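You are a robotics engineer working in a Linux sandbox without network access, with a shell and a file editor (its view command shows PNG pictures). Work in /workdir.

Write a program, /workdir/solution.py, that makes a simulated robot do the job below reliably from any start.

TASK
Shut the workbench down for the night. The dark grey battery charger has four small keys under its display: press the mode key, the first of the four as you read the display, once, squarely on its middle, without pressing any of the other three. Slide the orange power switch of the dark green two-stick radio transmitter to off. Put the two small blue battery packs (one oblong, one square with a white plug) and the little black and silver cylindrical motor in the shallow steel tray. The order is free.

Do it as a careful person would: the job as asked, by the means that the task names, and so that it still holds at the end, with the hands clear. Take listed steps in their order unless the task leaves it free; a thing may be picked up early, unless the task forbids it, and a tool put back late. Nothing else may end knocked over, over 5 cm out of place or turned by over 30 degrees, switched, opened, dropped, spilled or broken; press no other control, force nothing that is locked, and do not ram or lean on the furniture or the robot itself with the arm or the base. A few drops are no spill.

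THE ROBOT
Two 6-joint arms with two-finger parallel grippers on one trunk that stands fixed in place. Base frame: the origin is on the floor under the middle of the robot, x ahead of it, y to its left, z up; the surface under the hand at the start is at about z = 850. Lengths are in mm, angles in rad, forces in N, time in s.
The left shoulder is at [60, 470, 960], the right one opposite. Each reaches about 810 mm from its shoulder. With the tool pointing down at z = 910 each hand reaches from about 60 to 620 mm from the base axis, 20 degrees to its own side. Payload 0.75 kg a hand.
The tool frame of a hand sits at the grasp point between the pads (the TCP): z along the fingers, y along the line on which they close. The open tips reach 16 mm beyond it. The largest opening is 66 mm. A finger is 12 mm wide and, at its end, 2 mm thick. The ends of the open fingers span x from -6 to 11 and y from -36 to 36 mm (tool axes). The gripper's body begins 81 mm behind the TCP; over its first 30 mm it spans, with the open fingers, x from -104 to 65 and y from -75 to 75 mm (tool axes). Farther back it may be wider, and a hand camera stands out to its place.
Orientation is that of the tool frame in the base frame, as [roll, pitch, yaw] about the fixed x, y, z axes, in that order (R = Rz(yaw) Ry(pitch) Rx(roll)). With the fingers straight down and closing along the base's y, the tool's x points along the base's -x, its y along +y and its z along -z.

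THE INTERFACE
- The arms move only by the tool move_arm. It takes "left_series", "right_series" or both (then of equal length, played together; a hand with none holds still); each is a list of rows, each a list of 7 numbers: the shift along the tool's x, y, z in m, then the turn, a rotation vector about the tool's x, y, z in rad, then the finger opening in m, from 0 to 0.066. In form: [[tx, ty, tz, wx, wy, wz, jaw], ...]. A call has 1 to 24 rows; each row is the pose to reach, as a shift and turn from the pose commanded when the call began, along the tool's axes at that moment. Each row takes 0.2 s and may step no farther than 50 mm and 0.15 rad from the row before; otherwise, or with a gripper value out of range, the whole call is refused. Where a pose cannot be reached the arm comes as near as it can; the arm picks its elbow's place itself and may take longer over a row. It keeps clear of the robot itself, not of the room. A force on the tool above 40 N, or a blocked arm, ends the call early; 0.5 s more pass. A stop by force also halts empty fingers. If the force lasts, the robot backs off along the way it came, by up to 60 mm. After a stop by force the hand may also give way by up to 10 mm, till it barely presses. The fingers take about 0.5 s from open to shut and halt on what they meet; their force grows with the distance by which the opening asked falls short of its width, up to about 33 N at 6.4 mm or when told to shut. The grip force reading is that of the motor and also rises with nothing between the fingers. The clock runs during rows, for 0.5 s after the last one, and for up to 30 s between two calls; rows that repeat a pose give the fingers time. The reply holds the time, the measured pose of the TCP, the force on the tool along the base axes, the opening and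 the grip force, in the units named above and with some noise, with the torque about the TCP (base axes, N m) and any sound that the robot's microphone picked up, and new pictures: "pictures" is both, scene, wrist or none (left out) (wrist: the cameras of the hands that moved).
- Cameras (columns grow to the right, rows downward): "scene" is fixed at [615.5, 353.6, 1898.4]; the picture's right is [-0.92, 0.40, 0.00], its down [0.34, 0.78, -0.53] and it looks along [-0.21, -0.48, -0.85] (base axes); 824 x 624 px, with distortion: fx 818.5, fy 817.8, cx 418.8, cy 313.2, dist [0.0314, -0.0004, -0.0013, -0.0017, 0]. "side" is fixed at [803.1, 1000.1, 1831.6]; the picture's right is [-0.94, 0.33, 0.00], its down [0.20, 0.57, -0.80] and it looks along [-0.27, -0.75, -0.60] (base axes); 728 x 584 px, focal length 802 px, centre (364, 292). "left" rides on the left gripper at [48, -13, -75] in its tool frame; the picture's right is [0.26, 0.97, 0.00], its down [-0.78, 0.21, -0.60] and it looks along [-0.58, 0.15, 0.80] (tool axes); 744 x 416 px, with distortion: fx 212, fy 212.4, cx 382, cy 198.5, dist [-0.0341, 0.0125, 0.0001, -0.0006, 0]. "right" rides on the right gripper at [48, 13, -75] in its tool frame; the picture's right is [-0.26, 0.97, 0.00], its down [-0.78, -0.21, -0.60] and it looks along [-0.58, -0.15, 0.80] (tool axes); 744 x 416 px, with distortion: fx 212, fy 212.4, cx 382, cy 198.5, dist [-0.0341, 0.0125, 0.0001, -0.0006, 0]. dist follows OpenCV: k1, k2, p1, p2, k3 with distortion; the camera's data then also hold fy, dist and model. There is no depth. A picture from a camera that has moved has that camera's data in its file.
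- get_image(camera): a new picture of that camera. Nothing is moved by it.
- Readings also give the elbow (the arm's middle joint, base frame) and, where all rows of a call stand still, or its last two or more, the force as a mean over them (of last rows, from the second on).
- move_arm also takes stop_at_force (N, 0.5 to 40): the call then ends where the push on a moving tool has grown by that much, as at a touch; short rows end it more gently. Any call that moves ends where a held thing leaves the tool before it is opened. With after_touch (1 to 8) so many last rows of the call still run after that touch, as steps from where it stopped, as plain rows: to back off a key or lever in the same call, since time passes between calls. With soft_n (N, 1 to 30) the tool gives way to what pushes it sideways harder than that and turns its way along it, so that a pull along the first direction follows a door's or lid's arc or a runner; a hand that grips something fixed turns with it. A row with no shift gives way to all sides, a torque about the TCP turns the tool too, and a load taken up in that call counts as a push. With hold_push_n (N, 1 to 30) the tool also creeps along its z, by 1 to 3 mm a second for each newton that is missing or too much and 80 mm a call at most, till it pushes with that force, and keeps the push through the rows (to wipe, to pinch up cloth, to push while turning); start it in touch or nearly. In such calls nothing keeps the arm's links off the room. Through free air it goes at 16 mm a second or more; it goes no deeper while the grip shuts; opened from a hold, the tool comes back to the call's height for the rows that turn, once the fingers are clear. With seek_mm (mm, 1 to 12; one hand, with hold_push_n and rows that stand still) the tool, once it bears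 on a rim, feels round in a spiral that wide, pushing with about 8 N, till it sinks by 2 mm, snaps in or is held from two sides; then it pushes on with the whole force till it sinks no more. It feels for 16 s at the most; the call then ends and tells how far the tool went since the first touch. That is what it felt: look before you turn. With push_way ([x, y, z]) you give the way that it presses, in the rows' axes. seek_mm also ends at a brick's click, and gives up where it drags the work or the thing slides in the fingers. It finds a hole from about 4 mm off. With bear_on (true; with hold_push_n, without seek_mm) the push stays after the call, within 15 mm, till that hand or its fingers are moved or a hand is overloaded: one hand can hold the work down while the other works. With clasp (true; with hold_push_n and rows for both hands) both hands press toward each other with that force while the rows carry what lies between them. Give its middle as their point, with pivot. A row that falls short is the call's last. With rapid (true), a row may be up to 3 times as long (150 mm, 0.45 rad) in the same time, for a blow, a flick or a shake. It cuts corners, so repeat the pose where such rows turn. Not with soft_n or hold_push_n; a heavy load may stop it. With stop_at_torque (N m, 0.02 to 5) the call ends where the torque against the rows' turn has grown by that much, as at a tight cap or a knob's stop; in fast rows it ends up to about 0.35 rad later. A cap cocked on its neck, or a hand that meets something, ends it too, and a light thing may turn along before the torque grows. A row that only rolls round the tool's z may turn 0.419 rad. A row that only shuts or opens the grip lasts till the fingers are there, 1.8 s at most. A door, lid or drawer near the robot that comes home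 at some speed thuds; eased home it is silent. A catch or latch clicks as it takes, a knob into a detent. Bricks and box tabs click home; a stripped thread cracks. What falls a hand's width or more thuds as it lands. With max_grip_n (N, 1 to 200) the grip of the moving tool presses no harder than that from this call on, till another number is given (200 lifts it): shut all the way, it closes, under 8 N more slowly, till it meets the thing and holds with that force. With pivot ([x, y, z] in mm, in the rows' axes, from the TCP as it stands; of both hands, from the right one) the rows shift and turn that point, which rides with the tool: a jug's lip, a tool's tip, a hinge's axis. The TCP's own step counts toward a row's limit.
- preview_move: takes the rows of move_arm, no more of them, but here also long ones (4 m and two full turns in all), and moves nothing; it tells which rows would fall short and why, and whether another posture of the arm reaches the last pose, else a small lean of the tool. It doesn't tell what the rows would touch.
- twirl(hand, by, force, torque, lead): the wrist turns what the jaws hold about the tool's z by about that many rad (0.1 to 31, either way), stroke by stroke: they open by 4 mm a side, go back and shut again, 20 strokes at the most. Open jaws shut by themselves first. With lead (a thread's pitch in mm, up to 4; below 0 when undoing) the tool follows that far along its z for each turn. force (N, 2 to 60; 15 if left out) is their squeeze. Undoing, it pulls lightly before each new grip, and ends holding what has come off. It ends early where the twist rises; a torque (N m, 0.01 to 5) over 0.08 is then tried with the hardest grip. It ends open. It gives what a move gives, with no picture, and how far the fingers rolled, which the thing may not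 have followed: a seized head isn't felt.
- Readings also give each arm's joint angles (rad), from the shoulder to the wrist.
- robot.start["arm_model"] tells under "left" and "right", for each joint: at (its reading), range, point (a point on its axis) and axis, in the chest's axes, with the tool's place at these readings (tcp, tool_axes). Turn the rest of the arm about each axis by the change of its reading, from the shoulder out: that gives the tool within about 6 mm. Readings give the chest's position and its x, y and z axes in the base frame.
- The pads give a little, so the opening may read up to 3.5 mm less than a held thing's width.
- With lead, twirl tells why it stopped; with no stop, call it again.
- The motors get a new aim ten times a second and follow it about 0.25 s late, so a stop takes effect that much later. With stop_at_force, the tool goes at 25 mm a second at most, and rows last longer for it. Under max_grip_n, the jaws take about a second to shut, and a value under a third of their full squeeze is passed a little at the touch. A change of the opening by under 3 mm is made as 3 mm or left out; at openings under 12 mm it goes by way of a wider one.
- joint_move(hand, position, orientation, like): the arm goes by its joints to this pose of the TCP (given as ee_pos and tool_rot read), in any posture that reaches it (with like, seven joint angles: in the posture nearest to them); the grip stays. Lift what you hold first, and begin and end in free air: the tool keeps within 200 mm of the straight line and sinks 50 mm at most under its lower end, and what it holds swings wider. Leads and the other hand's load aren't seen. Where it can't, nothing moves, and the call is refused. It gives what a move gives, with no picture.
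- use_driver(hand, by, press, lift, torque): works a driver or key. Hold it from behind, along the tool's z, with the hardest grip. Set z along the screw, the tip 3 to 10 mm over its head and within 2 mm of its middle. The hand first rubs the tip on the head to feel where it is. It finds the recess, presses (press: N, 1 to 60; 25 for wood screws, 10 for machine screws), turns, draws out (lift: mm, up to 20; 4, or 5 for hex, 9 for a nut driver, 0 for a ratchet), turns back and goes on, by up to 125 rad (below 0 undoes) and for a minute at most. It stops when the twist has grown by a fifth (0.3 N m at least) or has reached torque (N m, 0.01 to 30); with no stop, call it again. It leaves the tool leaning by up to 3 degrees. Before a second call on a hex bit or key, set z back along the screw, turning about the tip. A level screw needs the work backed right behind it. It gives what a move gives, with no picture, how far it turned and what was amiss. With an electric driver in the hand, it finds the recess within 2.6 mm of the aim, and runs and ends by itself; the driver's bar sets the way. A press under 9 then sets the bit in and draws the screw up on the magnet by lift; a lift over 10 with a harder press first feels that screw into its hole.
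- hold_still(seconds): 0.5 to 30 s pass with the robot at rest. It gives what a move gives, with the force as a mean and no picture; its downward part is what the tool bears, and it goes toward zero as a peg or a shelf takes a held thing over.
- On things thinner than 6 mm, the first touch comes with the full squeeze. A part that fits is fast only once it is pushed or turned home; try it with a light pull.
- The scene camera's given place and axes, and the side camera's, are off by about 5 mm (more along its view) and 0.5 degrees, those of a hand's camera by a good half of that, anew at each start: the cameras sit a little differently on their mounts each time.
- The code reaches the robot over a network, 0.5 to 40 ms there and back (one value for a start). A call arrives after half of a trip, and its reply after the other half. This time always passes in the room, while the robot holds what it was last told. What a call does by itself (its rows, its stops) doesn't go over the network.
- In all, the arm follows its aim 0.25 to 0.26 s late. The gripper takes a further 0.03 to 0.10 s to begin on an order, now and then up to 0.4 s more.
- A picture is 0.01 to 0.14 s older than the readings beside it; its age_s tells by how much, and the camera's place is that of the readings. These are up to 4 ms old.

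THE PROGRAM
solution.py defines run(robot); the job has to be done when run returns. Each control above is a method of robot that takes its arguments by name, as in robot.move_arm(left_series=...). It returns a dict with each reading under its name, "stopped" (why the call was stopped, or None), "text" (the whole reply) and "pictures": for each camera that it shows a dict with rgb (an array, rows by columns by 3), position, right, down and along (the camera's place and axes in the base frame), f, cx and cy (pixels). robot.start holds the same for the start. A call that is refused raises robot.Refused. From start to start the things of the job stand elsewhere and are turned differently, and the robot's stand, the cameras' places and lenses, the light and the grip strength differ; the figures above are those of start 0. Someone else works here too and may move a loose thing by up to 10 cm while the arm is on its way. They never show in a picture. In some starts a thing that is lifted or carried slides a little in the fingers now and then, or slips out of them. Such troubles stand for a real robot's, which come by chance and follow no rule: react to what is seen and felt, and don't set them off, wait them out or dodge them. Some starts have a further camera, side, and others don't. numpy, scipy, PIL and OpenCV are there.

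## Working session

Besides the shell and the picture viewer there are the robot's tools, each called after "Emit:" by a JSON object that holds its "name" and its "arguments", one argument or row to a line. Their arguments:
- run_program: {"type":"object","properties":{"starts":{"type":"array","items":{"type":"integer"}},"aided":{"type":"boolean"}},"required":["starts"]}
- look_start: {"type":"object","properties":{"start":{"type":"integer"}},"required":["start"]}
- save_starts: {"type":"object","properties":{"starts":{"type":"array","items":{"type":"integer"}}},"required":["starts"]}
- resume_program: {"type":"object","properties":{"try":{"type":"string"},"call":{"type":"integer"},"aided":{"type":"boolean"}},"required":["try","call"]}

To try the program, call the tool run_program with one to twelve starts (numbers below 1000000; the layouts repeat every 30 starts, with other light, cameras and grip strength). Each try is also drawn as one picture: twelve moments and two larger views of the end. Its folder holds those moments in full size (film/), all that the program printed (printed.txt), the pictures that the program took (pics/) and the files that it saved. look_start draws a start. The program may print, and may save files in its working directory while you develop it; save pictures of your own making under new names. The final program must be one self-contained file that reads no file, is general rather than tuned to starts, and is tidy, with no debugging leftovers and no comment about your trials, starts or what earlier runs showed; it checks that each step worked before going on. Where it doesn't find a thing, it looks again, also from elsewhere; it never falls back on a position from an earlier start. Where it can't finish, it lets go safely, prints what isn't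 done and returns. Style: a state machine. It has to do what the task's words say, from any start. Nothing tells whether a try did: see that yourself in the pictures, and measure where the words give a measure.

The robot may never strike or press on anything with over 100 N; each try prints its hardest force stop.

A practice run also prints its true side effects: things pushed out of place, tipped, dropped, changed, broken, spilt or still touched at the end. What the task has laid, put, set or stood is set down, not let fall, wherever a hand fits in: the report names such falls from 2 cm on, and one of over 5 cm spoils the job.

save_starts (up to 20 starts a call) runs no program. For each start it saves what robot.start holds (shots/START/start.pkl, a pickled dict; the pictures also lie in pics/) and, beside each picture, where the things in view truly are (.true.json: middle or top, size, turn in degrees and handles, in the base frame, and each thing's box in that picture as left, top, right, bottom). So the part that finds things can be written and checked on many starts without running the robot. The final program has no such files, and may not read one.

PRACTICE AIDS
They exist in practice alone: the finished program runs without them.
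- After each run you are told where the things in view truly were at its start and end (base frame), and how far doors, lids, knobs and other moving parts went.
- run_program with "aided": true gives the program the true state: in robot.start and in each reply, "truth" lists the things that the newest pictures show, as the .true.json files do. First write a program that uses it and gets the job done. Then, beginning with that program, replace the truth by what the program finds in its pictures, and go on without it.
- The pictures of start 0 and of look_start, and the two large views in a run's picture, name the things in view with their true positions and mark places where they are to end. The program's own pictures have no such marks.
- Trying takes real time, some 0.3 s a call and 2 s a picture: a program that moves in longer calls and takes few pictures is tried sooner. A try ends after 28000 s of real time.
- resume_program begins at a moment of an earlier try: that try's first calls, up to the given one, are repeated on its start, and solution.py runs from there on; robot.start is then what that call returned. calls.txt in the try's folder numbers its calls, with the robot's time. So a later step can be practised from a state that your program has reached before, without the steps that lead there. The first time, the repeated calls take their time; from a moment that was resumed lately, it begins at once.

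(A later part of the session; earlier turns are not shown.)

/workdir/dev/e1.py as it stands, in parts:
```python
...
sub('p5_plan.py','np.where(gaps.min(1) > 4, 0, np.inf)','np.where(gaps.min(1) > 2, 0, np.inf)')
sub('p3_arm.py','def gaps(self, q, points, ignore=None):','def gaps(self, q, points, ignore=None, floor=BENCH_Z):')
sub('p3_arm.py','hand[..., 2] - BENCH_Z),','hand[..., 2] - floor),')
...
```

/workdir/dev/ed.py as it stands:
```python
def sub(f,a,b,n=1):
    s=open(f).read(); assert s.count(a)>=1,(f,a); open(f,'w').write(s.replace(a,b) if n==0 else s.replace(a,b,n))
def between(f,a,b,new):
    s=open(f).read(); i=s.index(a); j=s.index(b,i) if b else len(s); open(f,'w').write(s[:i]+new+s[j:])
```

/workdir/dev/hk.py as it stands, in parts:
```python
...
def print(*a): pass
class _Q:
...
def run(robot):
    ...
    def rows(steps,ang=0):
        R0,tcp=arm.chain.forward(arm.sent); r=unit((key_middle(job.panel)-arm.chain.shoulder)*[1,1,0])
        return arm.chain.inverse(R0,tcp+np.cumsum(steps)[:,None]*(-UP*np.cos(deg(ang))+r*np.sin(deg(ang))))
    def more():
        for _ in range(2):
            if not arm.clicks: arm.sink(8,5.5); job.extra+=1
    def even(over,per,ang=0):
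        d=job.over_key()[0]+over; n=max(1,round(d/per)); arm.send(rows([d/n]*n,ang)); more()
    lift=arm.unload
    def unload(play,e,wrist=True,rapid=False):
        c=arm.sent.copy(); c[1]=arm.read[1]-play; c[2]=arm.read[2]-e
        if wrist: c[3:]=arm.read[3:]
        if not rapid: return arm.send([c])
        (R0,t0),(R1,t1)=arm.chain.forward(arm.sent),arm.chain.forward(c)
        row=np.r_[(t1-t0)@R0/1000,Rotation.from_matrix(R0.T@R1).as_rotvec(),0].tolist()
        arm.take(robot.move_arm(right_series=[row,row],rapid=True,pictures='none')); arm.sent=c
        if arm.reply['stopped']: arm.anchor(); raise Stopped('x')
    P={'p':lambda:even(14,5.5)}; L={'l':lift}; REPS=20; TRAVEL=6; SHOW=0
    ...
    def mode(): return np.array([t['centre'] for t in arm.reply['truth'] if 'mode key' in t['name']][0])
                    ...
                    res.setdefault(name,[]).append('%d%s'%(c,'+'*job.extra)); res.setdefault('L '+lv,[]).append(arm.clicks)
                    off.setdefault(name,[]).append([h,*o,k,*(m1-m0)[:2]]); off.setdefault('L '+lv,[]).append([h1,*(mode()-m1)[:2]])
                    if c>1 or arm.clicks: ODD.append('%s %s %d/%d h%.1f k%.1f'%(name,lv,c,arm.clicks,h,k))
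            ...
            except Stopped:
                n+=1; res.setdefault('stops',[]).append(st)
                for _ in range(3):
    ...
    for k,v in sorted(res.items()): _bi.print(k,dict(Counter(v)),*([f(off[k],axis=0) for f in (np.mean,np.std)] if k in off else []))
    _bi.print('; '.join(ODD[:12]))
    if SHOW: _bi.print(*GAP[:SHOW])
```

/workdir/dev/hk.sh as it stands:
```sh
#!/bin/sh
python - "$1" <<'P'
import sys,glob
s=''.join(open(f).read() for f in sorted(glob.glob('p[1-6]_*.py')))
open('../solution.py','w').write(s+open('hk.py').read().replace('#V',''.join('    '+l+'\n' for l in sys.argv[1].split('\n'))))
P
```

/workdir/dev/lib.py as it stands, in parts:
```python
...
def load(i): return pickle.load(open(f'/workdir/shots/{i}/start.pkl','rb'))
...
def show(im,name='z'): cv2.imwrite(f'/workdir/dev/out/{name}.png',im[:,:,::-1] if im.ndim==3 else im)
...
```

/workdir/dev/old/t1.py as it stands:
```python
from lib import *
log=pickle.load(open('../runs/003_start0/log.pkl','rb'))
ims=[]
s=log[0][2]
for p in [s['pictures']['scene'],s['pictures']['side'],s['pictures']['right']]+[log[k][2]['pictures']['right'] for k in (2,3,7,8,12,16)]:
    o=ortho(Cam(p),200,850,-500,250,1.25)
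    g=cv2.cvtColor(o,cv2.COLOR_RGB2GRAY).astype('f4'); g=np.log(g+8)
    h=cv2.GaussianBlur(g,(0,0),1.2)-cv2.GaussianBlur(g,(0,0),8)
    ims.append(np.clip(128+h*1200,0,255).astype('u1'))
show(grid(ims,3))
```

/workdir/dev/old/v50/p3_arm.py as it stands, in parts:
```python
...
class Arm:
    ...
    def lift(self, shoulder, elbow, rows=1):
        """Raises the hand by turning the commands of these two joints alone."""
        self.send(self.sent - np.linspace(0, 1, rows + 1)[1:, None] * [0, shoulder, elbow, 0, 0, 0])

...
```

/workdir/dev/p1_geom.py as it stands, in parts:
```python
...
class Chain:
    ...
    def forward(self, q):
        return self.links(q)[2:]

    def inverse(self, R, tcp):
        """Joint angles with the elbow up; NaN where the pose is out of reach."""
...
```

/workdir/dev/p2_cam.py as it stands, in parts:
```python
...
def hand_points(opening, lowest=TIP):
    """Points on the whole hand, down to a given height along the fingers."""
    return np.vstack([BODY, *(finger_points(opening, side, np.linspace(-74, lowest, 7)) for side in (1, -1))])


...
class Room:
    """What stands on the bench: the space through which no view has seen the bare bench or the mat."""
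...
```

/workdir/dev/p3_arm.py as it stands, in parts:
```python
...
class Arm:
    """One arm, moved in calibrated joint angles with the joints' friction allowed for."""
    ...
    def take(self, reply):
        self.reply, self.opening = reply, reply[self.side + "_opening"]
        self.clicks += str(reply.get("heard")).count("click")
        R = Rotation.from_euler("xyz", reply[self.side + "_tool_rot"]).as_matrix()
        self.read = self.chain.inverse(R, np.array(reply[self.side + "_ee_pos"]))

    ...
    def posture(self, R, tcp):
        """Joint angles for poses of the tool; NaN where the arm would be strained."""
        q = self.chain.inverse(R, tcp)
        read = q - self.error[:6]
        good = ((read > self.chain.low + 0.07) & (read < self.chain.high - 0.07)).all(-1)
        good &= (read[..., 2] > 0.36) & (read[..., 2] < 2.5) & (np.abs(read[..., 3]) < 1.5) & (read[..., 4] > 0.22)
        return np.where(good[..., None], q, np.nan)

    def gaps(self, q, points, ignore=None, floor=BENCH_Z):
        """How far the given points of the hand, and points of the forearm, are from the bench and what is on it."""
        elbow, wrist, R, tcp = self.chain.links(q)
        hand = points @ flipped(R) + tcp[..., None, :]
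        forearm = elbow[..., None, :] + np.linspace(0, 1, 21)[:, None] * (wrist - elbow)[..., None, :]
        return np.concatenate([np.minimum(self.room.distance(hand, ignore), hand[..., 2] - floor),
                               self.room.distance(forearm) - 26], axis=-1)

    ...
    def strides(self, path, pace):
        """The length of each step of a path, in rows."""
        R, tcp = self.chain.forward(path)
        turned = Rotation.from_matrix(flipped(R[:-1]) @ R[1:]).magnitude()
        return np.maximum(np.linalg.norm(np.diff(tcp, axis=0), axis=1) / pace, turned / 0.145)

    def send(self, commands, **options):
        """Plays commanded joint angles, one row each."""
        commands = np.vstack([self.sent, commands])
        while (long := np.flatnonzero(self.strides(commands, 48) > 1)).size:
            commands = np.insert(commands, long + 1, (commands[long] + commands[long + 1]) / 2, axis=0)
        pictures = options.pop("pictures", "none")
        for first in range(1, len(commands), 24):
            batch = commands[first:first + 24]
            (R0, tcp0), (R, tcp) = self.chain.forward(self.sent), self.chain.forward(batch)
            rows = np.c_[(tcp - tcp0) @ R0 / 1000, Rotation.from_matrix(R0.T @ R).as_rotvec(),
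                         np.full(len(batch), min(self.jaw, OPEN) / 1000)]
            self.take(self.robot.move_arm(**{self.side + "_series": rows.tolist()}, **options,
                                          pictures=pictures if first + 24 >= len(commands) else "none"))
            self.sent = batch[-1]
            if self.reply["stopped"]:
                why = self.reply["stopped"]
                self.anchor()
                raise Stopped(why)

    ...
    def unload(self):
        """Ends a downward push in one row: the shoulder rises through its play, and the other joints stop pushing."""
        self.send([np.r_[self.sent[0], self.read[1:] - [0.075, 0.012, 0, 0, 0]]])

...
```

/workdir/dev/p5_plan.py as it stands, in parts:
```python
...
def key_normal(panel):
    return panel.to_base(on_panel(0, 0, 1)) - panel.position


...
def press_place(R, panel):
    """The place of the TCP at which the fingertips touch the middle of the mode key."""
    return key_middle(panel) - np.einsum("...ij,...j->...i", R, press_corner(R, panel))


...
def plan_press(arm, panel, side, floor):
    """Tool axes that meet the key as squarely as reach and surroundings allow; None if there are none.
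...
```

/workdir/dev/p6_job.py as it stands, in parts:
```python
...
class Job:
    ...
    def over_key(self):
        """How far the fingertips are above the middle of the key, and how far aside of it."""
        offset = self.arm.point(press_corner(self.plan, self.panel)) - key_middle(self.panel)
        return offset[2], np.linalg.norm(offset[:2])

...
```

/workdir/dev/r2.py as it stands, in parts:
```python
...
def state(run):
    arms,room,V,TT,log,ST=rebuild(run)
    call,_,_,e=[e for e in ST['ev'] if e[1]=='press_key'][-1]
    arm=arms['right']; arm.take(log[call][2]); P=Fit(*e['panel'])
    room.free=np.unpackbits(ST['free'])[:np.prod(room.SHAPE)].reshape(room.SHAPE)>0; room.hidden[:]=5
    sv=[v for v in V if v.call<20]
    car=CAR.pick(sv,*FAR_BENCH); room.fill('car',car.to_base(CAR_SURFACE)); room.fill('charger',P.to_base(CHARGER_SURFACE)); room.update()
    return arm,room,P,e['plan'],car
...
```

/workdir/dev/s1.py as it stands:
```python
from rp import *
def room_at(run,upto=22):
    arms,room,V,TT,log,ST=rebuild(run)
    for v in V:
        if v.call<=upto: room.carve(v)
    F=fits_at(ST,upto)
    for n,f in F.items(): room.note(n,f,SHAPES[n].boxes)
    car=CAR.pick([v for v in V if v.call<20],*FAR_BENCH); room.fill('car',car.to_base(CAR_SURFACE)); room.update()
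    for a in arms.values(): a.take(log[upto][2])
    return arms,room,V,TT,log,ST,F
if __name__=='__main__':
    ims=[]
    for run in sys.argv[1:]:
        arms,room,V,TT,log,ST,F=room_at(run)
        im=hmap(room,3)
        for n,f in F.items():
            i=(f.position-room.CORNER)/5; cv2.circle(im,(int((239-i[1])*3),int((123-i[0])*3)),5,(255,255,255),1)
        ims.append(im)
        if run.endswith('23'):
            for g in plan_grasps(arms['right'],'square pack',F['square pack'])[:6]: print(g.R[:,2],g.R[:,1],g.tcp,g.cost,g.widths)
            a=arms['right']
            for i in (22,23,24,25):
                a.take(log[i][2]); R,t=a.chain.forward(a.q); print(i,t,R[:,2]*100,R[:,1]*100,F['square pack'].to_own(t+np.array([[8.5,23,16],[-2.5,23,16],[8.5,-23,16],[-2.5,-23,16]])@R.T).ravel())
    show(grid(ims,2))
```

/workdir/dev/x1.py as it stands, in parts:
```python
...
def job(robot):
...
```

View /workdir/runs/057_start50/film.png

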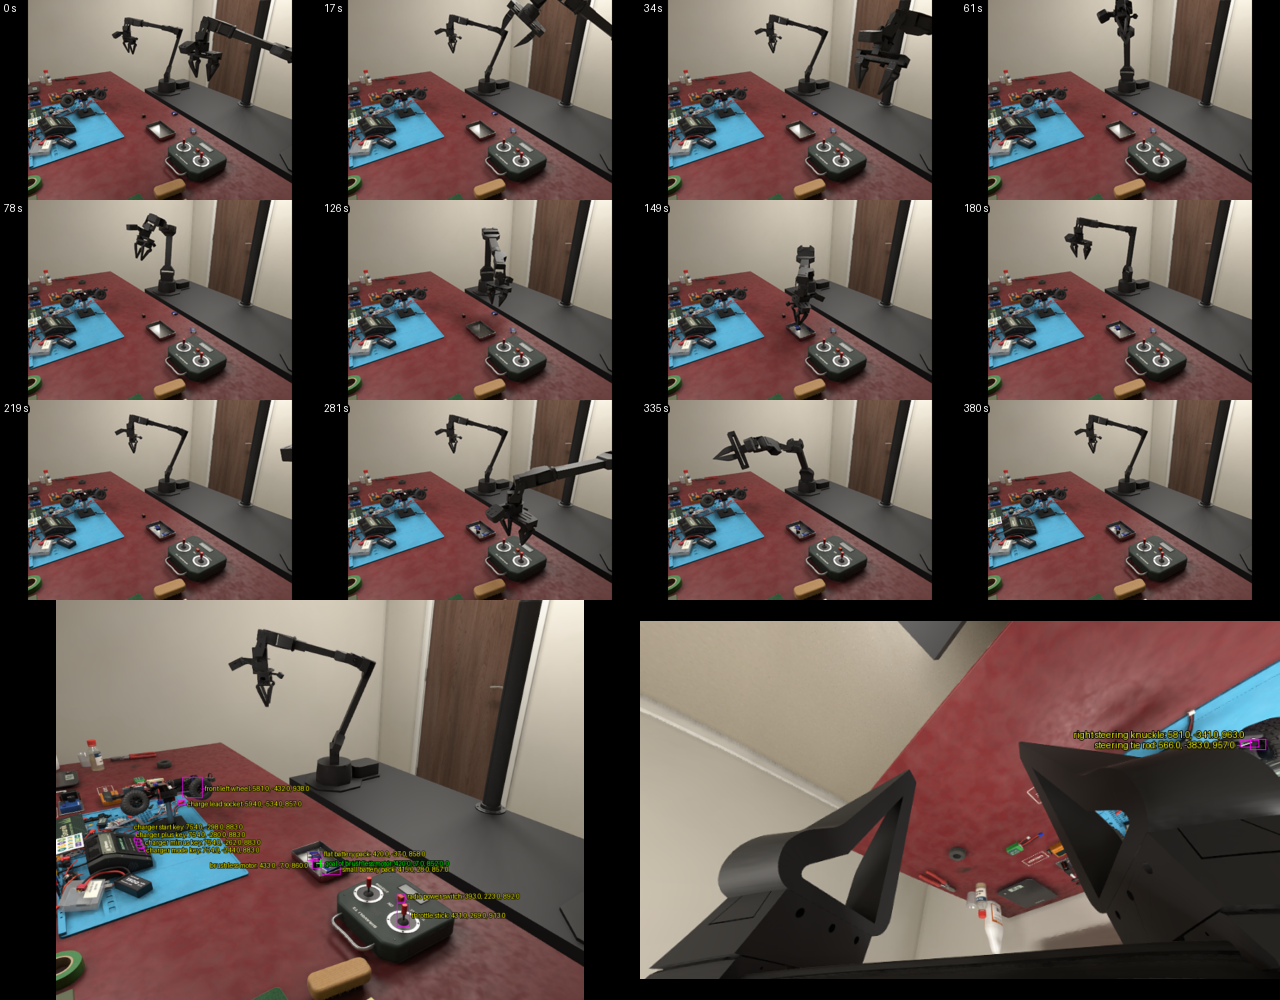

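```bash
cd /workdir/dev; cat rp.py | head -60; cat s3.py | head -40
```

```text
import sys,pickle,glob,os,time,lib
for f in sorted(glob.glob('/workdir/dev/p[0-9]_*.py')): exec(compile(open(f).read(),f,'exec'))
np.set_printoptions(precision=1,suppress=True,linewidth=190)
from lib import show,grid
def rebuild(run,polish_at=14,cache=True):
    """arms, room, views (with .call) from a run's log"""
    log,ST=pickle.load(open(f'/workdir/runs/{run}/log.pkl','rb'))
    class Rb: start=log[0][2]
    room=Room(); arms={s:Arm(Rb,s,room) for s in ('right','left')}; V=[]
    if 'err' in ST:
        for a,e in zip(arms.values(),ST['err']): a.error=e
    for i,(n,kw,r) in enumerate(log[1:],1):
        for s,a in arms.items():
            if s+'_ee_pos' in r: a.take(r)
            if 'errs' in ST: a.error=ST['errs'].get(max(i+1,20),ST['err'])[s=='left']
            if s in (r.get('pictures') or {}): v=View(a,r['pictures'][s]); v.call=i; v.opening=a.opening; V.append(v)
    st=int(run.split('start')[1]); TT=lib.truth(st%30)
    if 'truth' in log[0][2]: TT.update({t['name']:t for t in log[0][2]['truth'] if 'centre' in t})
    return arms,room,V,TT,log,ST
def crop(v,P,r=30,n=240,gamma=1):
    u=v.project(np.array([P],float))[0]; k=r*212/((P-v.position)@v.axes[:,2])
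    M=np.array([[n/2/k,0,n/2-u[0]*n/2/k],[0,n/2/k,n/2-u[1]*n/2/k]]); im=cv2.warpAffine(v.rgb,M,(n,n),flags=cv2.INTER_CUBIC)
    return (255*(im/255.)**gamma).astype('u1'),M
def hmap(room,k=2):
    h=np.where(room.solid.any(2),(room.solid*np.arange(1,43)).max(2),0)[::-1,::-1]
    im=cv2.applyColorMap((h*6).astype('u1'),cv2.COLORMAP_TURBO)[:,:,::-1].copy(); im[h==0]=0
    return cv2.resize(im,None,fx=k,fy=k,interpolation=cv2.INTER_NEAREST)

def at(V,i): return [v for v in V if v.call==i][0]
def fits_at(ST,i): return {n:Fit(*f) for n,f in [e for e in ST['ev'] if e[0]<=i][-1][3]['fits'].items()}
Fit.__repr__=lambda f:'%s %.0f %.2f'%(f.position,np.degrees(f.yaw),f.score)
def survey(run):
    D=pickle.load(open(f'/workdir/dev/out/S_{run}.pkl','rb'))
    class Rb: start=D['start']
    room=Room(); arms={s:Arm(Rb,s,room) for s in ('right','left')}; V=[]
    for a,e in zip(arms.values(),D['err']): a.error=e
    for s,i,r in D['calls']:
        arms[s].take(r); v=View(arms[s],r['pictures'][s]); v.call=i; V.append(v)
    return arms,room,V,D['TT']
def surveys(): return sorted(f[2:-4] for f in os.listdir('/workdir/dev/out') if f.startswith('S_'))
from s1 import *
for run in sys.argv[1:]:
    arms,room,V,TT,log,ST,F=room_at(run,20)
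    out=[]
    for n in ITEMS:
        if n not in F: continue
        g=plan_fetch(list(arms.values()),n,F[n],F['tray'],False)
        out.append('%s None'%n if g is None else '%s%s %s l%d t%d c%d w%d'%(n[:3],g.arm.side[0],F[n].position[:2].round(),round(np.degrees(np.arcsin(abs(g.R[2,0])))),round(np.degrees(np.arcsin(abs(g.R[2,1])))),g.cost,g.widths[0]))
    print(run,np.argmax(room.free[...,0].mean(1)>0.5),' | '.join(out),flush=True)
```

```bash
cd /workdir/dev; cat > s5.py <<'E'
# command vs reading table (model joint angles)
import sys,pickle,glob
for f in sorted(glob.glob('/workdir/dev/p[0-9]_*.py')): exec(compile(open(f).read(),f,'exec'))
np.set_printoptions(precision=3,suppress=True,linewidth=200)
def table(run,side='right'):
    log,ST=pickle.load(open(f'/workdir/runs/{run}/log.pkl','rb'))
    class Rb: start=log[0][2]
    arm=Arm(Rb,side,Room()); R,t=arm.chain.forward(arm.read); out={}
    for i,(n,kw,r) in enumerate(log[1:],1):
        if side+'_ee_pos' not in r: continue
        arm.take(r); rows=None
        if n=='joint_move' and kw['hand']==side:
            R,t=Rotation.from_euler('xyz',kw['orientation']).as_matrix(),np.array(kw['position'])
        elif side+'_series' in kw:
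            rows=[(R@Rotation.from_rotvec(x[3:6]).as_matrix(),t+R@np.array(x[:3])*1000) for x in kw[side+'_series']]; R,t=rows[-1]
            rows=np.array([arm.chain.inverse(*x) for x in rows])
        else: continue
        out[i]=(arm.chain.inverse(R,t),arm.read,r,rows)
    return out,ST
if __name__=='__main__':
    out,ST=table(sys.argv[1]); ev={}
    for e in ST['ev']: ev.setdefault(e[0],[]).append(e[1])
    for i in range(int(sys.argv[2]),int(sys.argv[3])):
        if i in out:
            c,q,r,rows=out[i]; print(i,0 if rows is None else len(rows),'%.1f'%r['t'],'read',q[:3],'lag',q-c,np.array(r['right_contact_force']).round(),r.get('heard') or '',ev.get(i,''))
E
python s5.py 057_start50 96 114; echo; python s5.py 057_start59 96 108; echo; python s5.py 057_start52 94 126; echo;  python s5.py 057_start32 88 104
```

```text
97 21 317.9 read [ 0.435 -0.799  0.958] lag [-0.001  0.008  0.013  0.003  0.001  0.009] [-16.  -8.  -1.]  ['aim_at_key']
98 4 327.0 read [ 0.436 -0.796  0.953] lag [-0.     0.011  0.008  0.002  0.     0.002] [-18.  -8.  -3.]  
99 24 332.4 read [ 0.57  -0.699  0.89 ] lag [-0.002  0.009  0.015  0.004 -0.001  0.005] [-19. -13.  -3.]  
100 12 335.4 read [ 0.57  -0.724  0.486] lag [-0.002  0.046  0.011 -0.001  0.001  0.011] [25. 17.  7.]  
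101 14 338.7 read [ 0.572 -0.371  0.508] lag [0.001 0.009 0.002 0.002 0.001 0.001] [-0.  1.  5.]  
102 7 340.8 read [ 0.45  -0.356  0.51 ] lag [ 0.002  0.012 -0.002  0.009  0.002 -0.004] [0. 2. 4.]  
103 4 346.4 read [ 0.439 -0.349  0.513] lag [ 0.002  0.014  0.     0.009  0.002 -0.014] [-20. -10.   2.]  
104 4 351.9 read [ 0.435 -0.34   0.517] lag [ 0.002  0.009  0.004 -0.005  0.001  0.007] [8. 5. 4.]  
105 3 353.0 read [ 0.435 -0.33   0.513] lag [ 0.002  0.016  0.     0.006  0.004 -0.008] [-5. -2.  3.]  
106 3 354.3 read [ 0.435 -0.33   0.512] lag [ 0.002  0.016 -0.001  0.006  0.004 -0.006] [-2.  1.  4.]  ['press_key']
107 4 355.6 read [ 0.435 -0.324  0.53 ] lag [ 0.003 -0.004 -0.002 -0.001  0.006 -0.002] [ 3.  5. 10.] click ['leave_key']
108 2 356.6 read [ 0.434 -0.326  0.529] lag [ 0.002  0.073  0.01   0.006 -0.001 -0.003] [ 8.  2. -6.] click 
109 5 358.1 read [ 0.432 -0.327  0.514] lag [-0.     0.075  0.013  0.009  0.     0.003] [ 30.  15. -13.]  
110 8 360.2 read [ 0.57  -0.382  0.498] lag [-0.001  0.059  0.003  0.01   0.004 -0.002] [ 1.  1. -7.]  ['check_tray']
111 15 363.9 read [ 0.569 -0.749  0.475] lag [-0.002  0.048  0.006  0.004  0.003  0.005] [10.  6. -2.]  
112 12 367.0 read [ 0.571 -0.721  0.893] lag [-0.001  0.006  0.005  0.004 -0.004  0.004] [-2. -1.  2.]  
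113 24 372.5 read [ 0.75  -0.797  0.847] lag [-0.004  0.045  0.015 -0.004 -0.003 -0.007] [-3. -3. -9.]  

96 2 308.6 read [ 0.624 -0.691  0.885] lag [-0.001  0.013 -0.001  0.004  0.003  0.003] [-4. -2.  3.]  
97 13 311.7 read [ 0.625 -0.726  0.432] lag [-0.001  0.043  0.016 -0.002 -0.001  0.008] [ -5.  -4. -11.]  
98 16 315.5 read [ 0.625 -0.336  0.472] lag [ 0.     0.007  0.018 -0.007 -0.005  0.017] [-19. -15.   2.]  
99 7 317.4 read [ 0.504 -0.319  0.474] lag [ 0.002  0.008  0.013  0.003 -0.002  0.004] [-25. -15.   3.]  
100 4 323.2 read [ 0.49  -0.31   0.457] lag [ 0.002  0.016 -0.003  0.013  0.008 -0.017] [-29. -16.   3.]  
101 4 328.8 read [ 0.489 -0.303  0.461] lag [ 0.002  0.014 -0.     0.002  0.008  0.002] [10.  6.  4.]  
102 3 329.9 read [ 0.489 -0.3    0.464] lag [ 0.001  0.013  0.004  0.002  0.004 -0.004] [0. 0. 4.]  ['press_key']
103 4 331.2 read [ 0.489 -0.297  0.494] lag [ 0.001 -0.01   0.014 -0.013  0.002  0.01 ] [-0.  2.  9.] click ['leave_key']
104 2 332.3 read [ 0.489 -0.331  0.507] lag [ 0.001  0.041  0.024  0.    -0.001  0.001] [26. 14. -6.]  
105 5 333.9 read [ 0.489 -0.333  0.483] lag [ 0.001  0.043  0.04  -0.012 -0.006  0.02 ] [14.  9. -8.]  
106 8 336.0 read [ 0.624 -0.333  0.417] lag [-0.001  0.047 -0.002  0.018  0.011 -0.016] [-1.  1. -4.]  ['check_tray']
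107 17 340.1 read [ 0.625 -0.749  0.391] lag [ 0.     0.05   0.008  0.006  0.003 -0.001] [12. 10.  1.]  

94 24 309.6 read [ 0.659 -0.69   0.883] lag [-0.004  0.005  0.011 -0.002  0.002  0.014] [-3. -2.  4.]  
95 2 310.5 read [ 0.66  -0.689  0.884] lag [-0.003  0.006  0.012  0.001  0.001  0.009] [-9. -8.  2.]  
96 13 313.7 read [ 0.663 -0.708  0.448] lag [ 0.     0.047  0.005  0.008  0.002 -0.003] [ 2.  1. -5.]  
97 15 317.2 read [ 0.659 -0.338  0.477] lag [ 0.001  0.008  0.016  0.001 -0.002  0.007] [-0. -0.  3.]  
98 7 319.1 read [ 0.542 -0.325  0.472] lag [ 0.003  0.011  0.006  0.008  0.004 -0.007] [-24. -14.   2.]  
99 5 325.0 read [ 0.526 -0.321  0.479] lag [ 0.002  0.006  0.014  0.003 -0.003 -0.007] [-20. -12.   2.]  
100 4 330.6 read [ 0.525 -0.308  0.47 ] lag [ 0.001  0.011  0.004  0.011  0.004 -0.013] [-10.  -6.   3.]  
101 3 331.7 read [ 0.525 -0.309  0.483] lag [ 0.001  0.011  0.007 -0.001  0.001 -0.002] [-13.  -9.   3.]  
102 3 332.8 read [ 0.525 -0.309  0.495] lag [ 0.001  0.01   0.016  0.004 -0.002 -0.005] [-5. -2.  1.]  ['leave_key']
103 1 333.7 read [ 0.525 -0.333  0.493] lag [0.001 0.051 0.01  0.001 0.002 0.004] [24. 15. -5.]  
104 4 335.0 read [ 0.525 -0.336  0.486] lag [0.001 0.045 0.014 0.004 0.003 0.002] [ 0.  0. -6.]  
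105 8 337.1 read [ 0.661 -0.336  0.466] lag [-0.001  0.05   0.006  0.009  0.003 -0.007] [-0. -1. -6.]  ['recover', 'let_go']
106 8 339.4 read [ 0.712 -0.565  0.819] lag [-0.003  0.049  0.001  0.014  0.004 -0.003] [12. 10. -5.]  ['choose', 'find_key']
107 24 350.7 read [ 0.569 -0.922  0.882] lag [ 0.005 -0.002  0.012 -0.004 -0.001  0.003] [2. 3. 5.]  
108 4 352.0 read [ 0.566 -0.83   0.877] lag [0.002 0.011 0.007 0.001 0.004 0.01 ] [-6. -2.  1.]  
109 6 353.8 read [ 0.564 -0.866  0.769] lag [ 0.002  0.04   0.018  0.001 -0.005  0.005] [ 8.  6. -1.]  
110 8 356.1 read [ 0.563 -0.704  0.78 ] lag [0.    0.009 0.004 0.006 0.003 0.   ] [1. 0. 5.]  ['aim_at_key']
111 4 364.4 read [ 0.562 -0.703  0.784] lag [-0.     0.01   0.008  0.002  0.     0.003] [-6. -5. -0.]  
112 8 366.5 read [ 0.565 -0.856  0.752] lag [0.002 0.048 0.005 0.001 0.01  0.005] [ 1.  1. -6.]  
113 6 368.2 read [ 0.562 -0.836  0.883] lag [ 0.002  0.005  0.01  -0.001 -0.002  0.005] [-5. -3.  1.]  
114 14 371.6 read [ 0.679 -0.693  0.878] lag [-0.003  0.008  0.011  0.009  0.002  0.001] [-16. -15.  -2.]  
115 14 375.0 read [ 0.68  -0.72   0.359] lag [-0.001  0.049  0.002  0.002  0.005  0.005] [ 2. -0. -5.]  
116 17 378.9 read [ 0.677 -0.282  0.388] lag [0.    0.011 0.009 0.005 0.001 0.   ] [-18. -15.   3.]  
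117 7 380.9 read [ 0.561 -0.267  0.386] lag [0.003 0.015 0.003 0.008 0.003 0.003] [-4. -2.  3.]  
118 5 386.5 read [ 0.551 -0.267  0.395] lag [ 0.003  0.012  0.012 -0.003  0.001  0.002] [-23. -15.   3.]  
119 3 392.0 read [ 0.548 -0.258  0.392] lag [ 0.002  0.011  0.009  0.012  0.    -0.008] [-25. -16.   3.]  
120 3 393.1 read [ 0.548 -0.258  0.404] lag [ 0.002  0.011  0.008  0.005  0.003 -0.012] [-24. -15.   4.]  
121 3 394.2 read [ 0.548 -0.256  0.415] lag [ 0.001  0.013  0.012  0.004  0.001 -0.004] [-22. -14.   4.]  ['press_key']
122 3 395.3 read [ 0.548 -0.245  0.415] lag [ 0.002  0.002 -0.004  0.003  0.011 -0.005] [-2.  2.  7.] click ['leave_key']
123 2 396.5 read [ 0.547 -0.262  0.406] lag [ 0.     0.058  0.004  0.008  0.002 -0.004] [14. 11. -7.]  
124 4 397.9 read [ 0.547 -0.271  0.399] lag [0.001 0.047 0.014 0.005 0.001 0.007] [26. 18. -6.]  
125 8 400.0 read [ 0.679 -0.281  0.389] lag [-0.001  0.051  0.016 -0.009  0.001  0.015] [10.  9. -7.]  ['check_tray']

88 14 296.6 read [ 0.557 -0.697  0.888] lag [ 0.002  0.011  0.003  0.012  0.007 -0.011] [-17. -11.  -1.]  
89 12 299.6 read [ 0.555 -0.726  0.471] lag [-0.     0.047  0.008 -0.001  0.003  0.005] [ 6.  6. -2.]  
90 15 303.2 read [ 0.559 -0.356  0.494] lag [ 0.001  0.014 -0.     0.006  0.007 -0.004] [-1. -0.  3.]  
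91 7 305.1 read [ 0.436 -0.351  0.501] lag [0.    0.013 0.001 0.009 0.004 0.   ] [-4. -2.  3.]  
92 4 310.8 read [ 0.428 -0.346  0.504] lag [ 0.002  0.011  0.005  0.009 -0.001 -0.011] [-16.  -7.   3.]  
93 4 316.4 read [ 0.427 -0.334  0.497] lag [ 0.002  0.012 -0.002  0.006  0.006 -0.009] [6. 3. 4.]  
94 3 317.5 read [ 0.427 -0.33   0.501] lag [ 0.003  0.012  0.002  0.008  0.006 -0.012] [-24. -11.   3.]  
95 3 318.6 read [ 0.426 -0.326  0.502] lag [ 0.002  0.012  0.002  0.008  0.009 -0.017] [-20.  -8.   4.]  
96 3 319.7 read [ 0.426 -0.327  0.506] lag [ 0.002  0.011  0.006  0.009 -0.001 -0.007] [3. 2. 3.]  
97 3 320.8 read [ 0.425 -0.326  0.505] lag [ 0.001  0.012  0.005  0.001 -0.001 -0.005] [-5. -3.  4.]  
98 3 321.9 read [ 0.425 -0.325  0.512] lag [ 0.001  0.013  0.012 -0.002 -0.002  0.007] [10.  4.  2.]  ['press_key']
99 3 323.0 read [ 0.426 -0.324  0.526] lag [ 0.002 -0.005  0.01  -0.008  0.001  0.011] [4. 2. 7.] click ['leave_key']
100 2 323.9 read [ 0.426 -0.338  0.521] lag [0.002 0.062 0.007 0.001 0.002 0.001] [ 2.  0. -7.]  
101 4 325.2 read [ 0.425 -0.338  0.493] lag [ 0.001  0.057  0.005  0.006  0.003 -0.004] [ 4.  2. -7.]  
102 7 327.1 read [ 0.556 -0.358  0.473] lag [-0.001  0.06  -0.009  0.016  0.007 -0.017] [-2. -2. -8.]  ['check_tray']
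103 15 330.8 read [ 0.557 -0.744  0.456] lag [-0.     0.046  0.007  0.006  0.006 -0.002] [-3. -4. -7.]  
```

```bash
cd /workdir/runs/057_start50; ls film; cat calls.txt | tail -12; cd /workdir/dev; python - <<'E'
import cv2,glob,numpy as np
from lib import show,grid
fs=sorted(glob.glob('/workdir/runs/057_start50/film/*'))
print([ (f.split('/')[-1],cv2.imread(f).shape) for f in fs][-4:])
E
```

```text
00_0s.png
01_17s.png
02_34s.png
03_61s.png
04_78s.png
05_126s.png
06_149s.png
07_180s.png
08_219s.png
09_281s.png
10_335s.png
11_380s.png
104 351.9 s move_arm
105 353.0 s move_arm
106 354.3 s move_arm
107 355.6 s move_arm
108 356.6 s move_arm
109 358.1 s move_arm
110 360.2 s move_arm
111 363.9 s move_arm
112 367.0 s move_arm
113 372.5 s move_arm
114 373.3 s move_arm
115 380.0 s move_arm
[('08_219s.png', (400, 640, 3)), ('09_281s.png', (400, 640, 3)), ('10_335s.png', (400, 640, 3)), ('11_380s.png', (400, 640, 3))]
```

```bash
cd /workdir/dev; python - <<'E'
import cv2,glob,numpy as np,pickle
from lib import show,grid
fs=sorted(glob.glob('/workdir/runs/057_start50/film/*'))
ims=[cv2.resize(cv2.imread(f)[150:400,0:300,::-1],None,fx=2.4,fy=2.4,interpolation=cv2.INTER_CUBIC) for f in fs[-2:]]
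log,ST=pickle.load(open('/workdir/runs/057_start50/log.pkl','rb'))
ims+=[cv2.resize(np.array(log[i][2]['pictures']['right']['rgb']),(720,403)) for i in (97,103)]
show(np.vstack([np.hstack(ims[:2]),np.hstack(ims[2:])]))
E
```

```text
(no output)
```

View /workdir/dev/out/z.png

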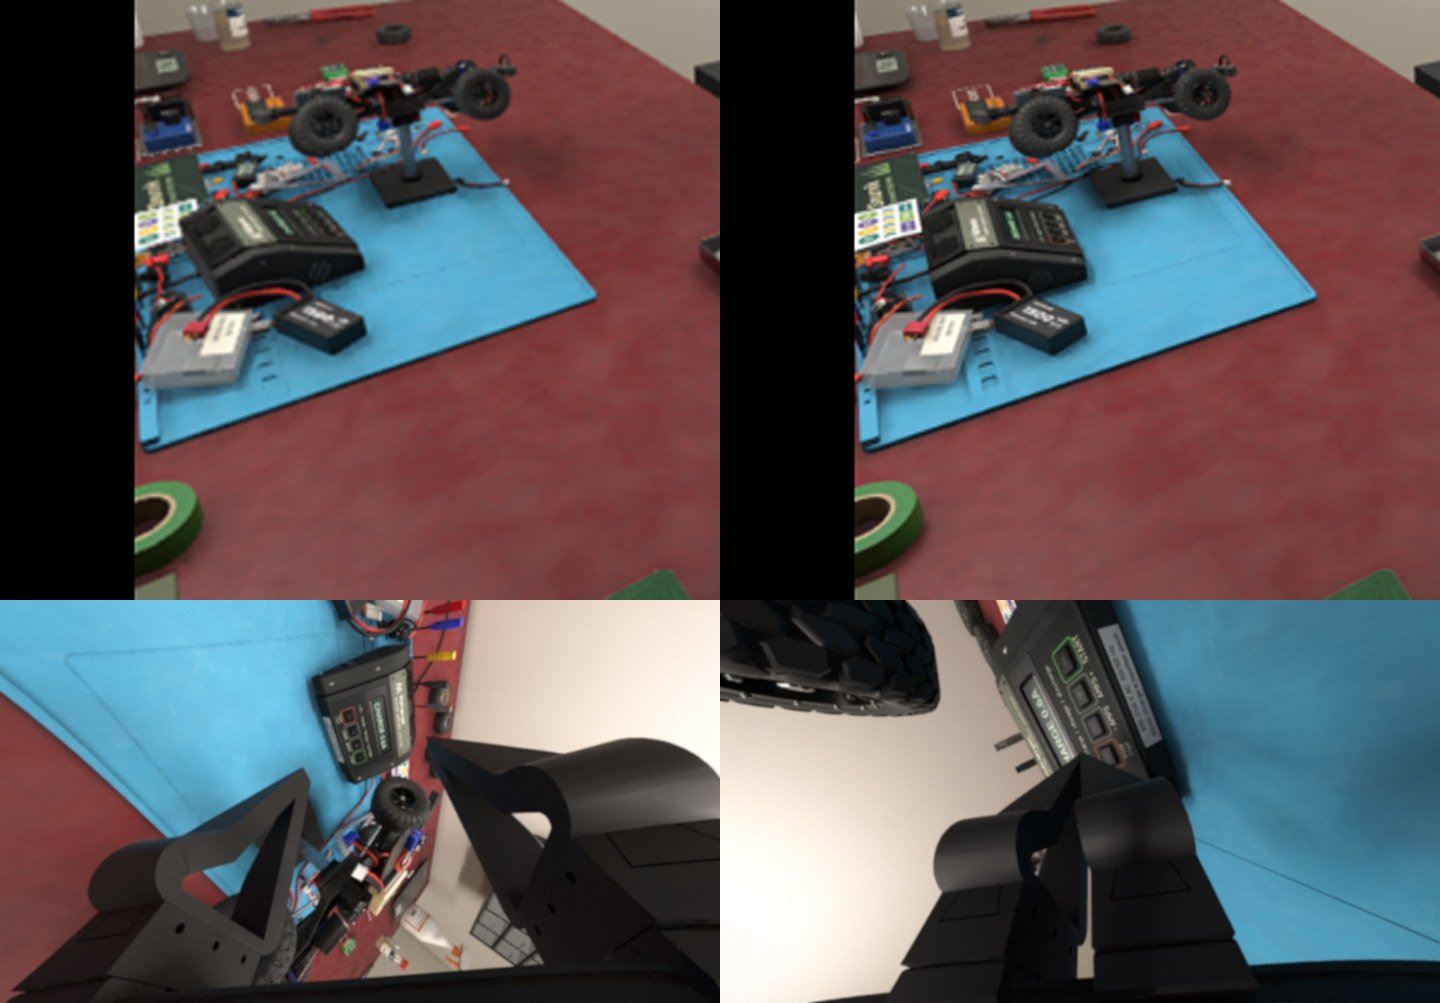

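```bash
cd /workdir/dev; cat t1.py; cat s1.py | head -30; cat ed.py
```

```text
from r2 import *
for run in sys.argv[1:]:
    arm,room,P,R0,car=state(run); n=key_normal(P); P.position[2]=882.5; side=1
    for fl in (858,861):
        R=plan_press(arm,P,side,fl)
        if R is None: print(run,fl,None); continue
        q=arm.posture(R,press_place(R,P)); H=hand_points(0,-40); S=key_stages(q,side)
        print(run,fl,(q*100).round(),(n@R*100).round(),'low %.0f'%((H@R.T+press_place(R,P))[:,2].min()-850),[round(arm.gaps(x,H,floor=0).min()) for x in (q,*S[::-1])],len(arm.folding(S[0],hand_points(0))),'cam %.0f'%angle_between(R@(PAD-arm.seat),-n))
from rp import *
def room_at(run,upto=22):
    arms,room,V,TT,log,ST=rebuild(run)
    for v in V:
        if v.call<=upto: room.carve(v)
    F=fits_at(ST,upto)
    for n,f in F.items(): room.note(n,f,SHAPES[n].boxes)
    car=CAR.pick([v for v in V if v.call<20],*FAR_BENCH); room.fill('car',car.to_base(CAR_SURFACE)); room.update()
    for a in arms.values(): a.take(log[upto][2])
    return arms,room,V,TT,log,ST,F
if __name__=='__main__':
    ims=[]
    for run in sys.argv[1:]:
        arms,room,V,TT,log,ST,F=room_at(run)
        im=hmap(room,3)
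        for n,f in F.items():
            i=(f.position-room.CORNER)/5; cv2.circle(im,(int((239-i[1])*3),int((123-i[0])*3)),5,(255,255,255),1)
        ims.append(im)
        if run.endswith('23'):
            for g in plan_grasps(arms['right'],'square pack',F['square pack'])[:6]: print(g.R[:,2],g.R[:,1],g.tcp,g.cost,g.widths)
            a=arms['right']
            for i in (22,23,24,25):
                a.take(log[i][2]); R,t=a.chain.forward(a.q); print(i,t,R[:,2]*100,R[:,1]*100,F['square pack'].to_own(t+np.array([[8.5,23,16],[-2.5,23,16],[8.5,-23,16],[-2.5,-23,16]])@R.T).ravel())
    show(grid(ims,2))
def sub(f,a,b,n=1):
    s=open(f).read(); assert s.count(a)>=1,(f,a); open(f,'w').write(s.replace(a,b) if n==0 else s.replace(a,b,n))
def between(f,a,b,new):
    s=open(f).read(); i=s.index(a); j=s.index(b,i) if b else len(s); open(f,'w').write(s[:i]+new+s[j:])
```

```bash
cd /workdir/dev; cat r2.py; cat > t7.py <<'E'
from r2 import *
for run in sys.argv[1:]:
    arm,room,P,R0,car=state(run); n=key_normal(P); P.position[2]=882.5; side=1
    R=plan_press(arm,P,side,858)
    q=arm.posture(R,press_place(R,P)); H=hand_points(0,-40)
    print(run,(q*100).round(),[[round(arm.gaps(q+[w,-h/720,0,0,0,0],H,floor=0).min()) for h in (0,20,30,40,50,60,75)] for w in (0,0.03)])
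E
python t7.py 057_start50 057_start52 057_start59 057_start32 050_start23 050_start24 050_start28
```

```text
from rp import *
def state(run):
    arms,room,V,TT,log,ST=rebuild(run)
    call,_,_,e=[e for e in ST['ev'] if e[1]=='press_key'][-1]
    arm=arms['right']; arm.take(log[call][2]); P=Fit(*e['panel'])
    room.free=np.unpackbits(ST['free'])[:np.prod(room.SHAPE)].reshape(room.SHAPE)>0; room.hidden[:]=5
    sv=[v for v in V if v.call<20]
    car=CAR.pick(sv,*FAR_BENCH); room.fill('car',car.to_base(CAR_SURFACE)); room.fill('charger',P.to_base(CHARGER_SURFACE)); room.update()
    return arm,room,P,e['plan'],car
if __name__=='__main__':
    arm,room,P,R0,car=state(sys.argv[1]); c=arm.chain; n=key_normal(P)
    np.set_printoptions(precision=2)
    print(c.shoulder,c.upper,c.fore,c.hand,arm.q,'tool z',R0[:,2],'n',n,'key',key_middle(P),car)
    print('rows: lean; cols: heading; entries best gap/bend/angle')
    H=np.arange(-30,46,10); print('   ',*['%10d'%h for h in H])
    for lean in range(28,81,4):
        out=[]
        for h in H:
            R=tool_frame(deg(h),deg(lean),deg(np.arange(-180,180,10)))
            st=[arm.posture(R,press_place(R,P,*s)) for s in ((0,0),(0,11))]; k=reachable(*st)
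            if not k.size: out.append('%10s'%'-'); continue
            g=np.min([arm.gaps(q[k],hand_points(0,-40)) for q in st],axis=0).min(1); i=g.argmax()
            out.append('%3d/%.1f/%2d'%(g[i],st[0][k[i],2],angle_between(R[k[i],:,2],-n)))
        print('%3d'%lean,*out)
057_start50 [ 45. -31.  49. -94.  75. -37.] [[16, 14, 14, 8, -1, -2, -2], [33, 26, 18, 11, 6, 3, 1]]
057_start52 [ 51. -29.  48. -96.  69. -56.] [[10, 10, 4, -2, -2, -2, -2], [28, 18, 9, 0, -2, -2, -2]]
057_start59 [  51.  -26.   43. -107.   71.  130.] [[10, 8, 5, -2, -2, -2, -1], [26, 17, 8, 3, 5, 0, 2]]
057_start32 [ 46. -29.  45. -93.  79. -55.] [[17, 12, 4, -2, -2, -2, -2], [32, 16, 8, 2, -1, -2, -2]]
050_start23 [ 30. -27.  43. -77.  54. -83.] [[11, 12, 3, -2, -2, -2, -2], [28, 17, 8, -1, -2, -2, 0]]
050_start24 [ 46. -30.  47. -94.  78. -36.] [[20, 14, 13, 5, -1, -2, -2], [37, 27, 19, 12, 7, 3, 2]]
050_start28 [ 45. -33.  52. -95.  75. -34.] [[18, 11, 11, 6, -1, -2, -2], [34, 27, 20, 13, 6, 1, -1]]
```

```bash
cd /workdir/dev; python - <<'E'
from ed import *
sub('p3_arm.py','''        while (long := np.flatnonzero(self.strides(commands, 48) > 1)).size:''','''        while (long := np.flatnonzero(self.strides(commands, 140 if options.get("rapid") else 48) > 1)).size:''')
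between('hk.py','    def unload(play','    P={','''    def unload(plays,e=0.012,rapid=True,wrist=True):
        c=np.array([np.r_[arm.sent[0],arm.read[1]-p,arm.read[2]-e,(arm.read if wrist else arm.sent)[3:]] for p in plays])
        arm.send(c,**({'rapid':True} if rapid else {}))
''')
sub('hk.py',"off.setdefault('L '+lv,[]).append([h1,*(mode()-m1)[:2]])","off.setdefault('L '+lv,[]).append([h1,*(mode()-m1)[:2]]); HS.setdefault(lv,[]).append(round(h1))")
sub('hk.py',"GAP=[];","GAP=[]; HS={};")
sub('hk.py',"    _bi.print('; '.join(ODD[:12]))","    _bi.print('; '.join(ODD[:12]),{k:' '.join(map(str,sorted(v))) for k,v in HS.items()})")
E
./hk.sh 'REPS=36; SHOW=0
L={"A":lambda:unload([0.115,0.075]),"B":lambda:unload([0.095,0.095]),"C":lambda:unload([0.14,0.07])}'
```

```text
(no output)
```

Emit:
{"name": "run_program", "arguments": {
  "starts": [50],
  "aided": true
}}

```text
start 50: the program ran to its end; ended at 427 s after 263 calls; force stops 1, the hardest at 40 N; side effects: none; picture: runs/058_start50/film.png
truly, at the start (base frame, mm): charger mode key middle [758.0, -262.0, 883.0], slid to -0.0 (shut 0.0, open 1.0); radio power switch middle [406.0, 223.0, 892.0], slid to 10.0 (shut 0.0, open 10.0); flat battery pack middle [261.0, -113.0, 856.0], turned -74.0 degrees; steel parts tray top [420.0, -7.0, 852.0], turned -90.0 degrees; small battery pack middle [289.0, 72.0, 855.0], turned -127.0 degrees; brushless motor middle [414.0, -180.0, 858.0], turned -9.0 degrees; charger minus key middle [761.0, -280.0, 883.0], slid to -0.0 (shut 0.0, open 1.0); charger plus key middle [764.0, -298.0, 883.0], slid to -0.0 (shut 0.0, open 1.0); charger start key middle [766.0, -316.0, 883.0], slid to -0.0 (shut 0.0, open 1.0); steering stick middle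 [434.0, 177.0, 913.0], turned to 0.0 degrees (shut 0.0, open 25.0); steel parts tray middle [420.0, -7.0, 860.0], turned -90.0 degrees; radio transmitter middle [434.0, 223.0, 869.0], turned -90.0 degrees; throttle stick middle [434.0, 269.0, 913.0], turned to -0.0 degrees (shut 0.0, open 25.0); front left wheel middle [581.0, -432.0, 938.0], turned to -0.0 degrees (shut 0.0, open 360.0); cleaning brush middle [580.0, 293.0, 867.0], turned -10.0 degrees; charge lead socket middle [594.0, -534.0, 857.0], turned 49.0 degrees
truly, at the end (base frame, mm): charger mode key middle [760.0, -256.0, 883.0], slid to -0.0 (shut 0.0, open 1.0); radio power switch middle [406.0, 223.0, 892.0], slid to 10.0 (shut 0.0, open 10.0); flat battery pack middle [261.0, -113.0, 856.0], turned -74.0 degrees; steel parts tray top [420.0, -7.0, 852.0], turned -90.0 degrees; small battery pack middle [289.0, 72.0, 855.0], turned -127.0 degrees; brushless motor middle [414.0, -180.0, 858.0], turned -9.0 degrees; charger minus key middle [762.0, -274.0, 883.0], slid to -0.0 (shut 0.0, open 1.0); charger plus key middle [763.0, -292.0, 883.0], slid to -0.0 (shut 0.0, open 1.0); charger start key middle [765.0, -310.0, 883.0], slid to -0.0 (shut 0.0, open 1.0); battery charger middle [806.0, -279.0, 881.0], turned 149.0 degrees; rear right wheel middle [736.0, -330.0, 966.0], turned to -0.0 degrees (shut 0.0, open 360.0); pack wire middle [829.0, -181.0, 884.0]; cream pack plug middle [690.0, -308.0, 1009.0], turned 96.0 degrees; crawler battery socket middle [682.0, -343.0, 948.0], turned 90.0 degrees; pack wire middle [834.0, -179.0, 880.0]; battery strap middle [675.0, -318.0, 1003.0], turned to 180.0 degrees (shut 0.0, open 180.0)
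truly, parts that move: charger mode key slides from 0 (shut) to 1 (open) mm: -0 at the start, -0 to 1.2 on the way, -0 at the end; radio power switch slides from 0 (shut) to 10 (open) mm: 10 at the start, 10 to 10 on the way, 10 at the end; charger minus key slides from 0 (shut) to 1 (open) mm: -0 at the start, -0 to -0 on the way, -0 at the end; charger plus key slides from 0 (shut) to 1 (open) mm: -0 at the start, -0 to -0 on the way, -0 at the end; charger start key slides from 0 (shut) to 1 (open) mm: -0 at the start, -0 to -0 on the way, -0 at the end; steering stick turns from 0 (shut) to 25 (open) degrees: 0 at the start, 0 to 0 on the way, 0 at the end; throttle stick turns from 0 (shut) to 25 (open) degrees: -0 at the start, -0 to -0 on the way, -0 at the end; front left wheel turns from 0 (shut) to 360 (open) degrees: -0 at the start, -0 to -0 on the way, -0 at the end
[ 44.9 -32.9  51.3 -92.5  73.9 -38.1] [ 17.4 -55.4 -81.4] [ 764.2 -258.8  881.6] 9 0.19
L A {0: 12} [28.  -0.3  0. ] [1.6 0.5 0. ]
L B {0: 11} [29.6 -0.5  0. ] [1.8 0.5 0. ]
L C {0: 11} [44.5 -0.3  0. ] [3.  0.4 0. ]
aim {'x2': 1}
p {'1': 34} [ 5.   1.4 -0.2 -0.3  1.2  0.5  0.1] [1.5 0.6 0.7 0.2 0.  0.5 0.2]
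stops {'lift B': 1}
 {'A': '25 25 27 27 27 28 29 29 29 30 30 30', 'B': '27 28 28 29 29 29 29 30 31 32 33', 'C': '36 43 43 45 45 45 46 46 47 47 47'}
```

```bash
cd /workdir/dev; python - <<'E'
from ed import *
sub('hk.py',"off.setdefault('L '+lv,[]).append([h1,*(mode()-m1)[:2]])","off.setdefault('L '+lv,[]).append([h1,*(mode()-m1)[:2],np.linalg.norm(arm.reply['right_contact_force'])])")
sub('hk.py',"n+=1; res.setdefault('stops',[]).append(st)","n+=1; res.setdefault('stops',[]).append(st+' h%.0f c%d'%(job.over_key()[0],arm.clicks))")
sub('hk.py',"    lift=arm.unload\n","    def lift(): unload([0.11,0.07],0.02)\n")
E
./hk.sh 'REPS=48; SHOW=0
L={"A":lambda:unload([0.11,0.07],0.012),"D":lambda:unload([0.11,0.07],0.03)}'
```

```text
(no output)
```

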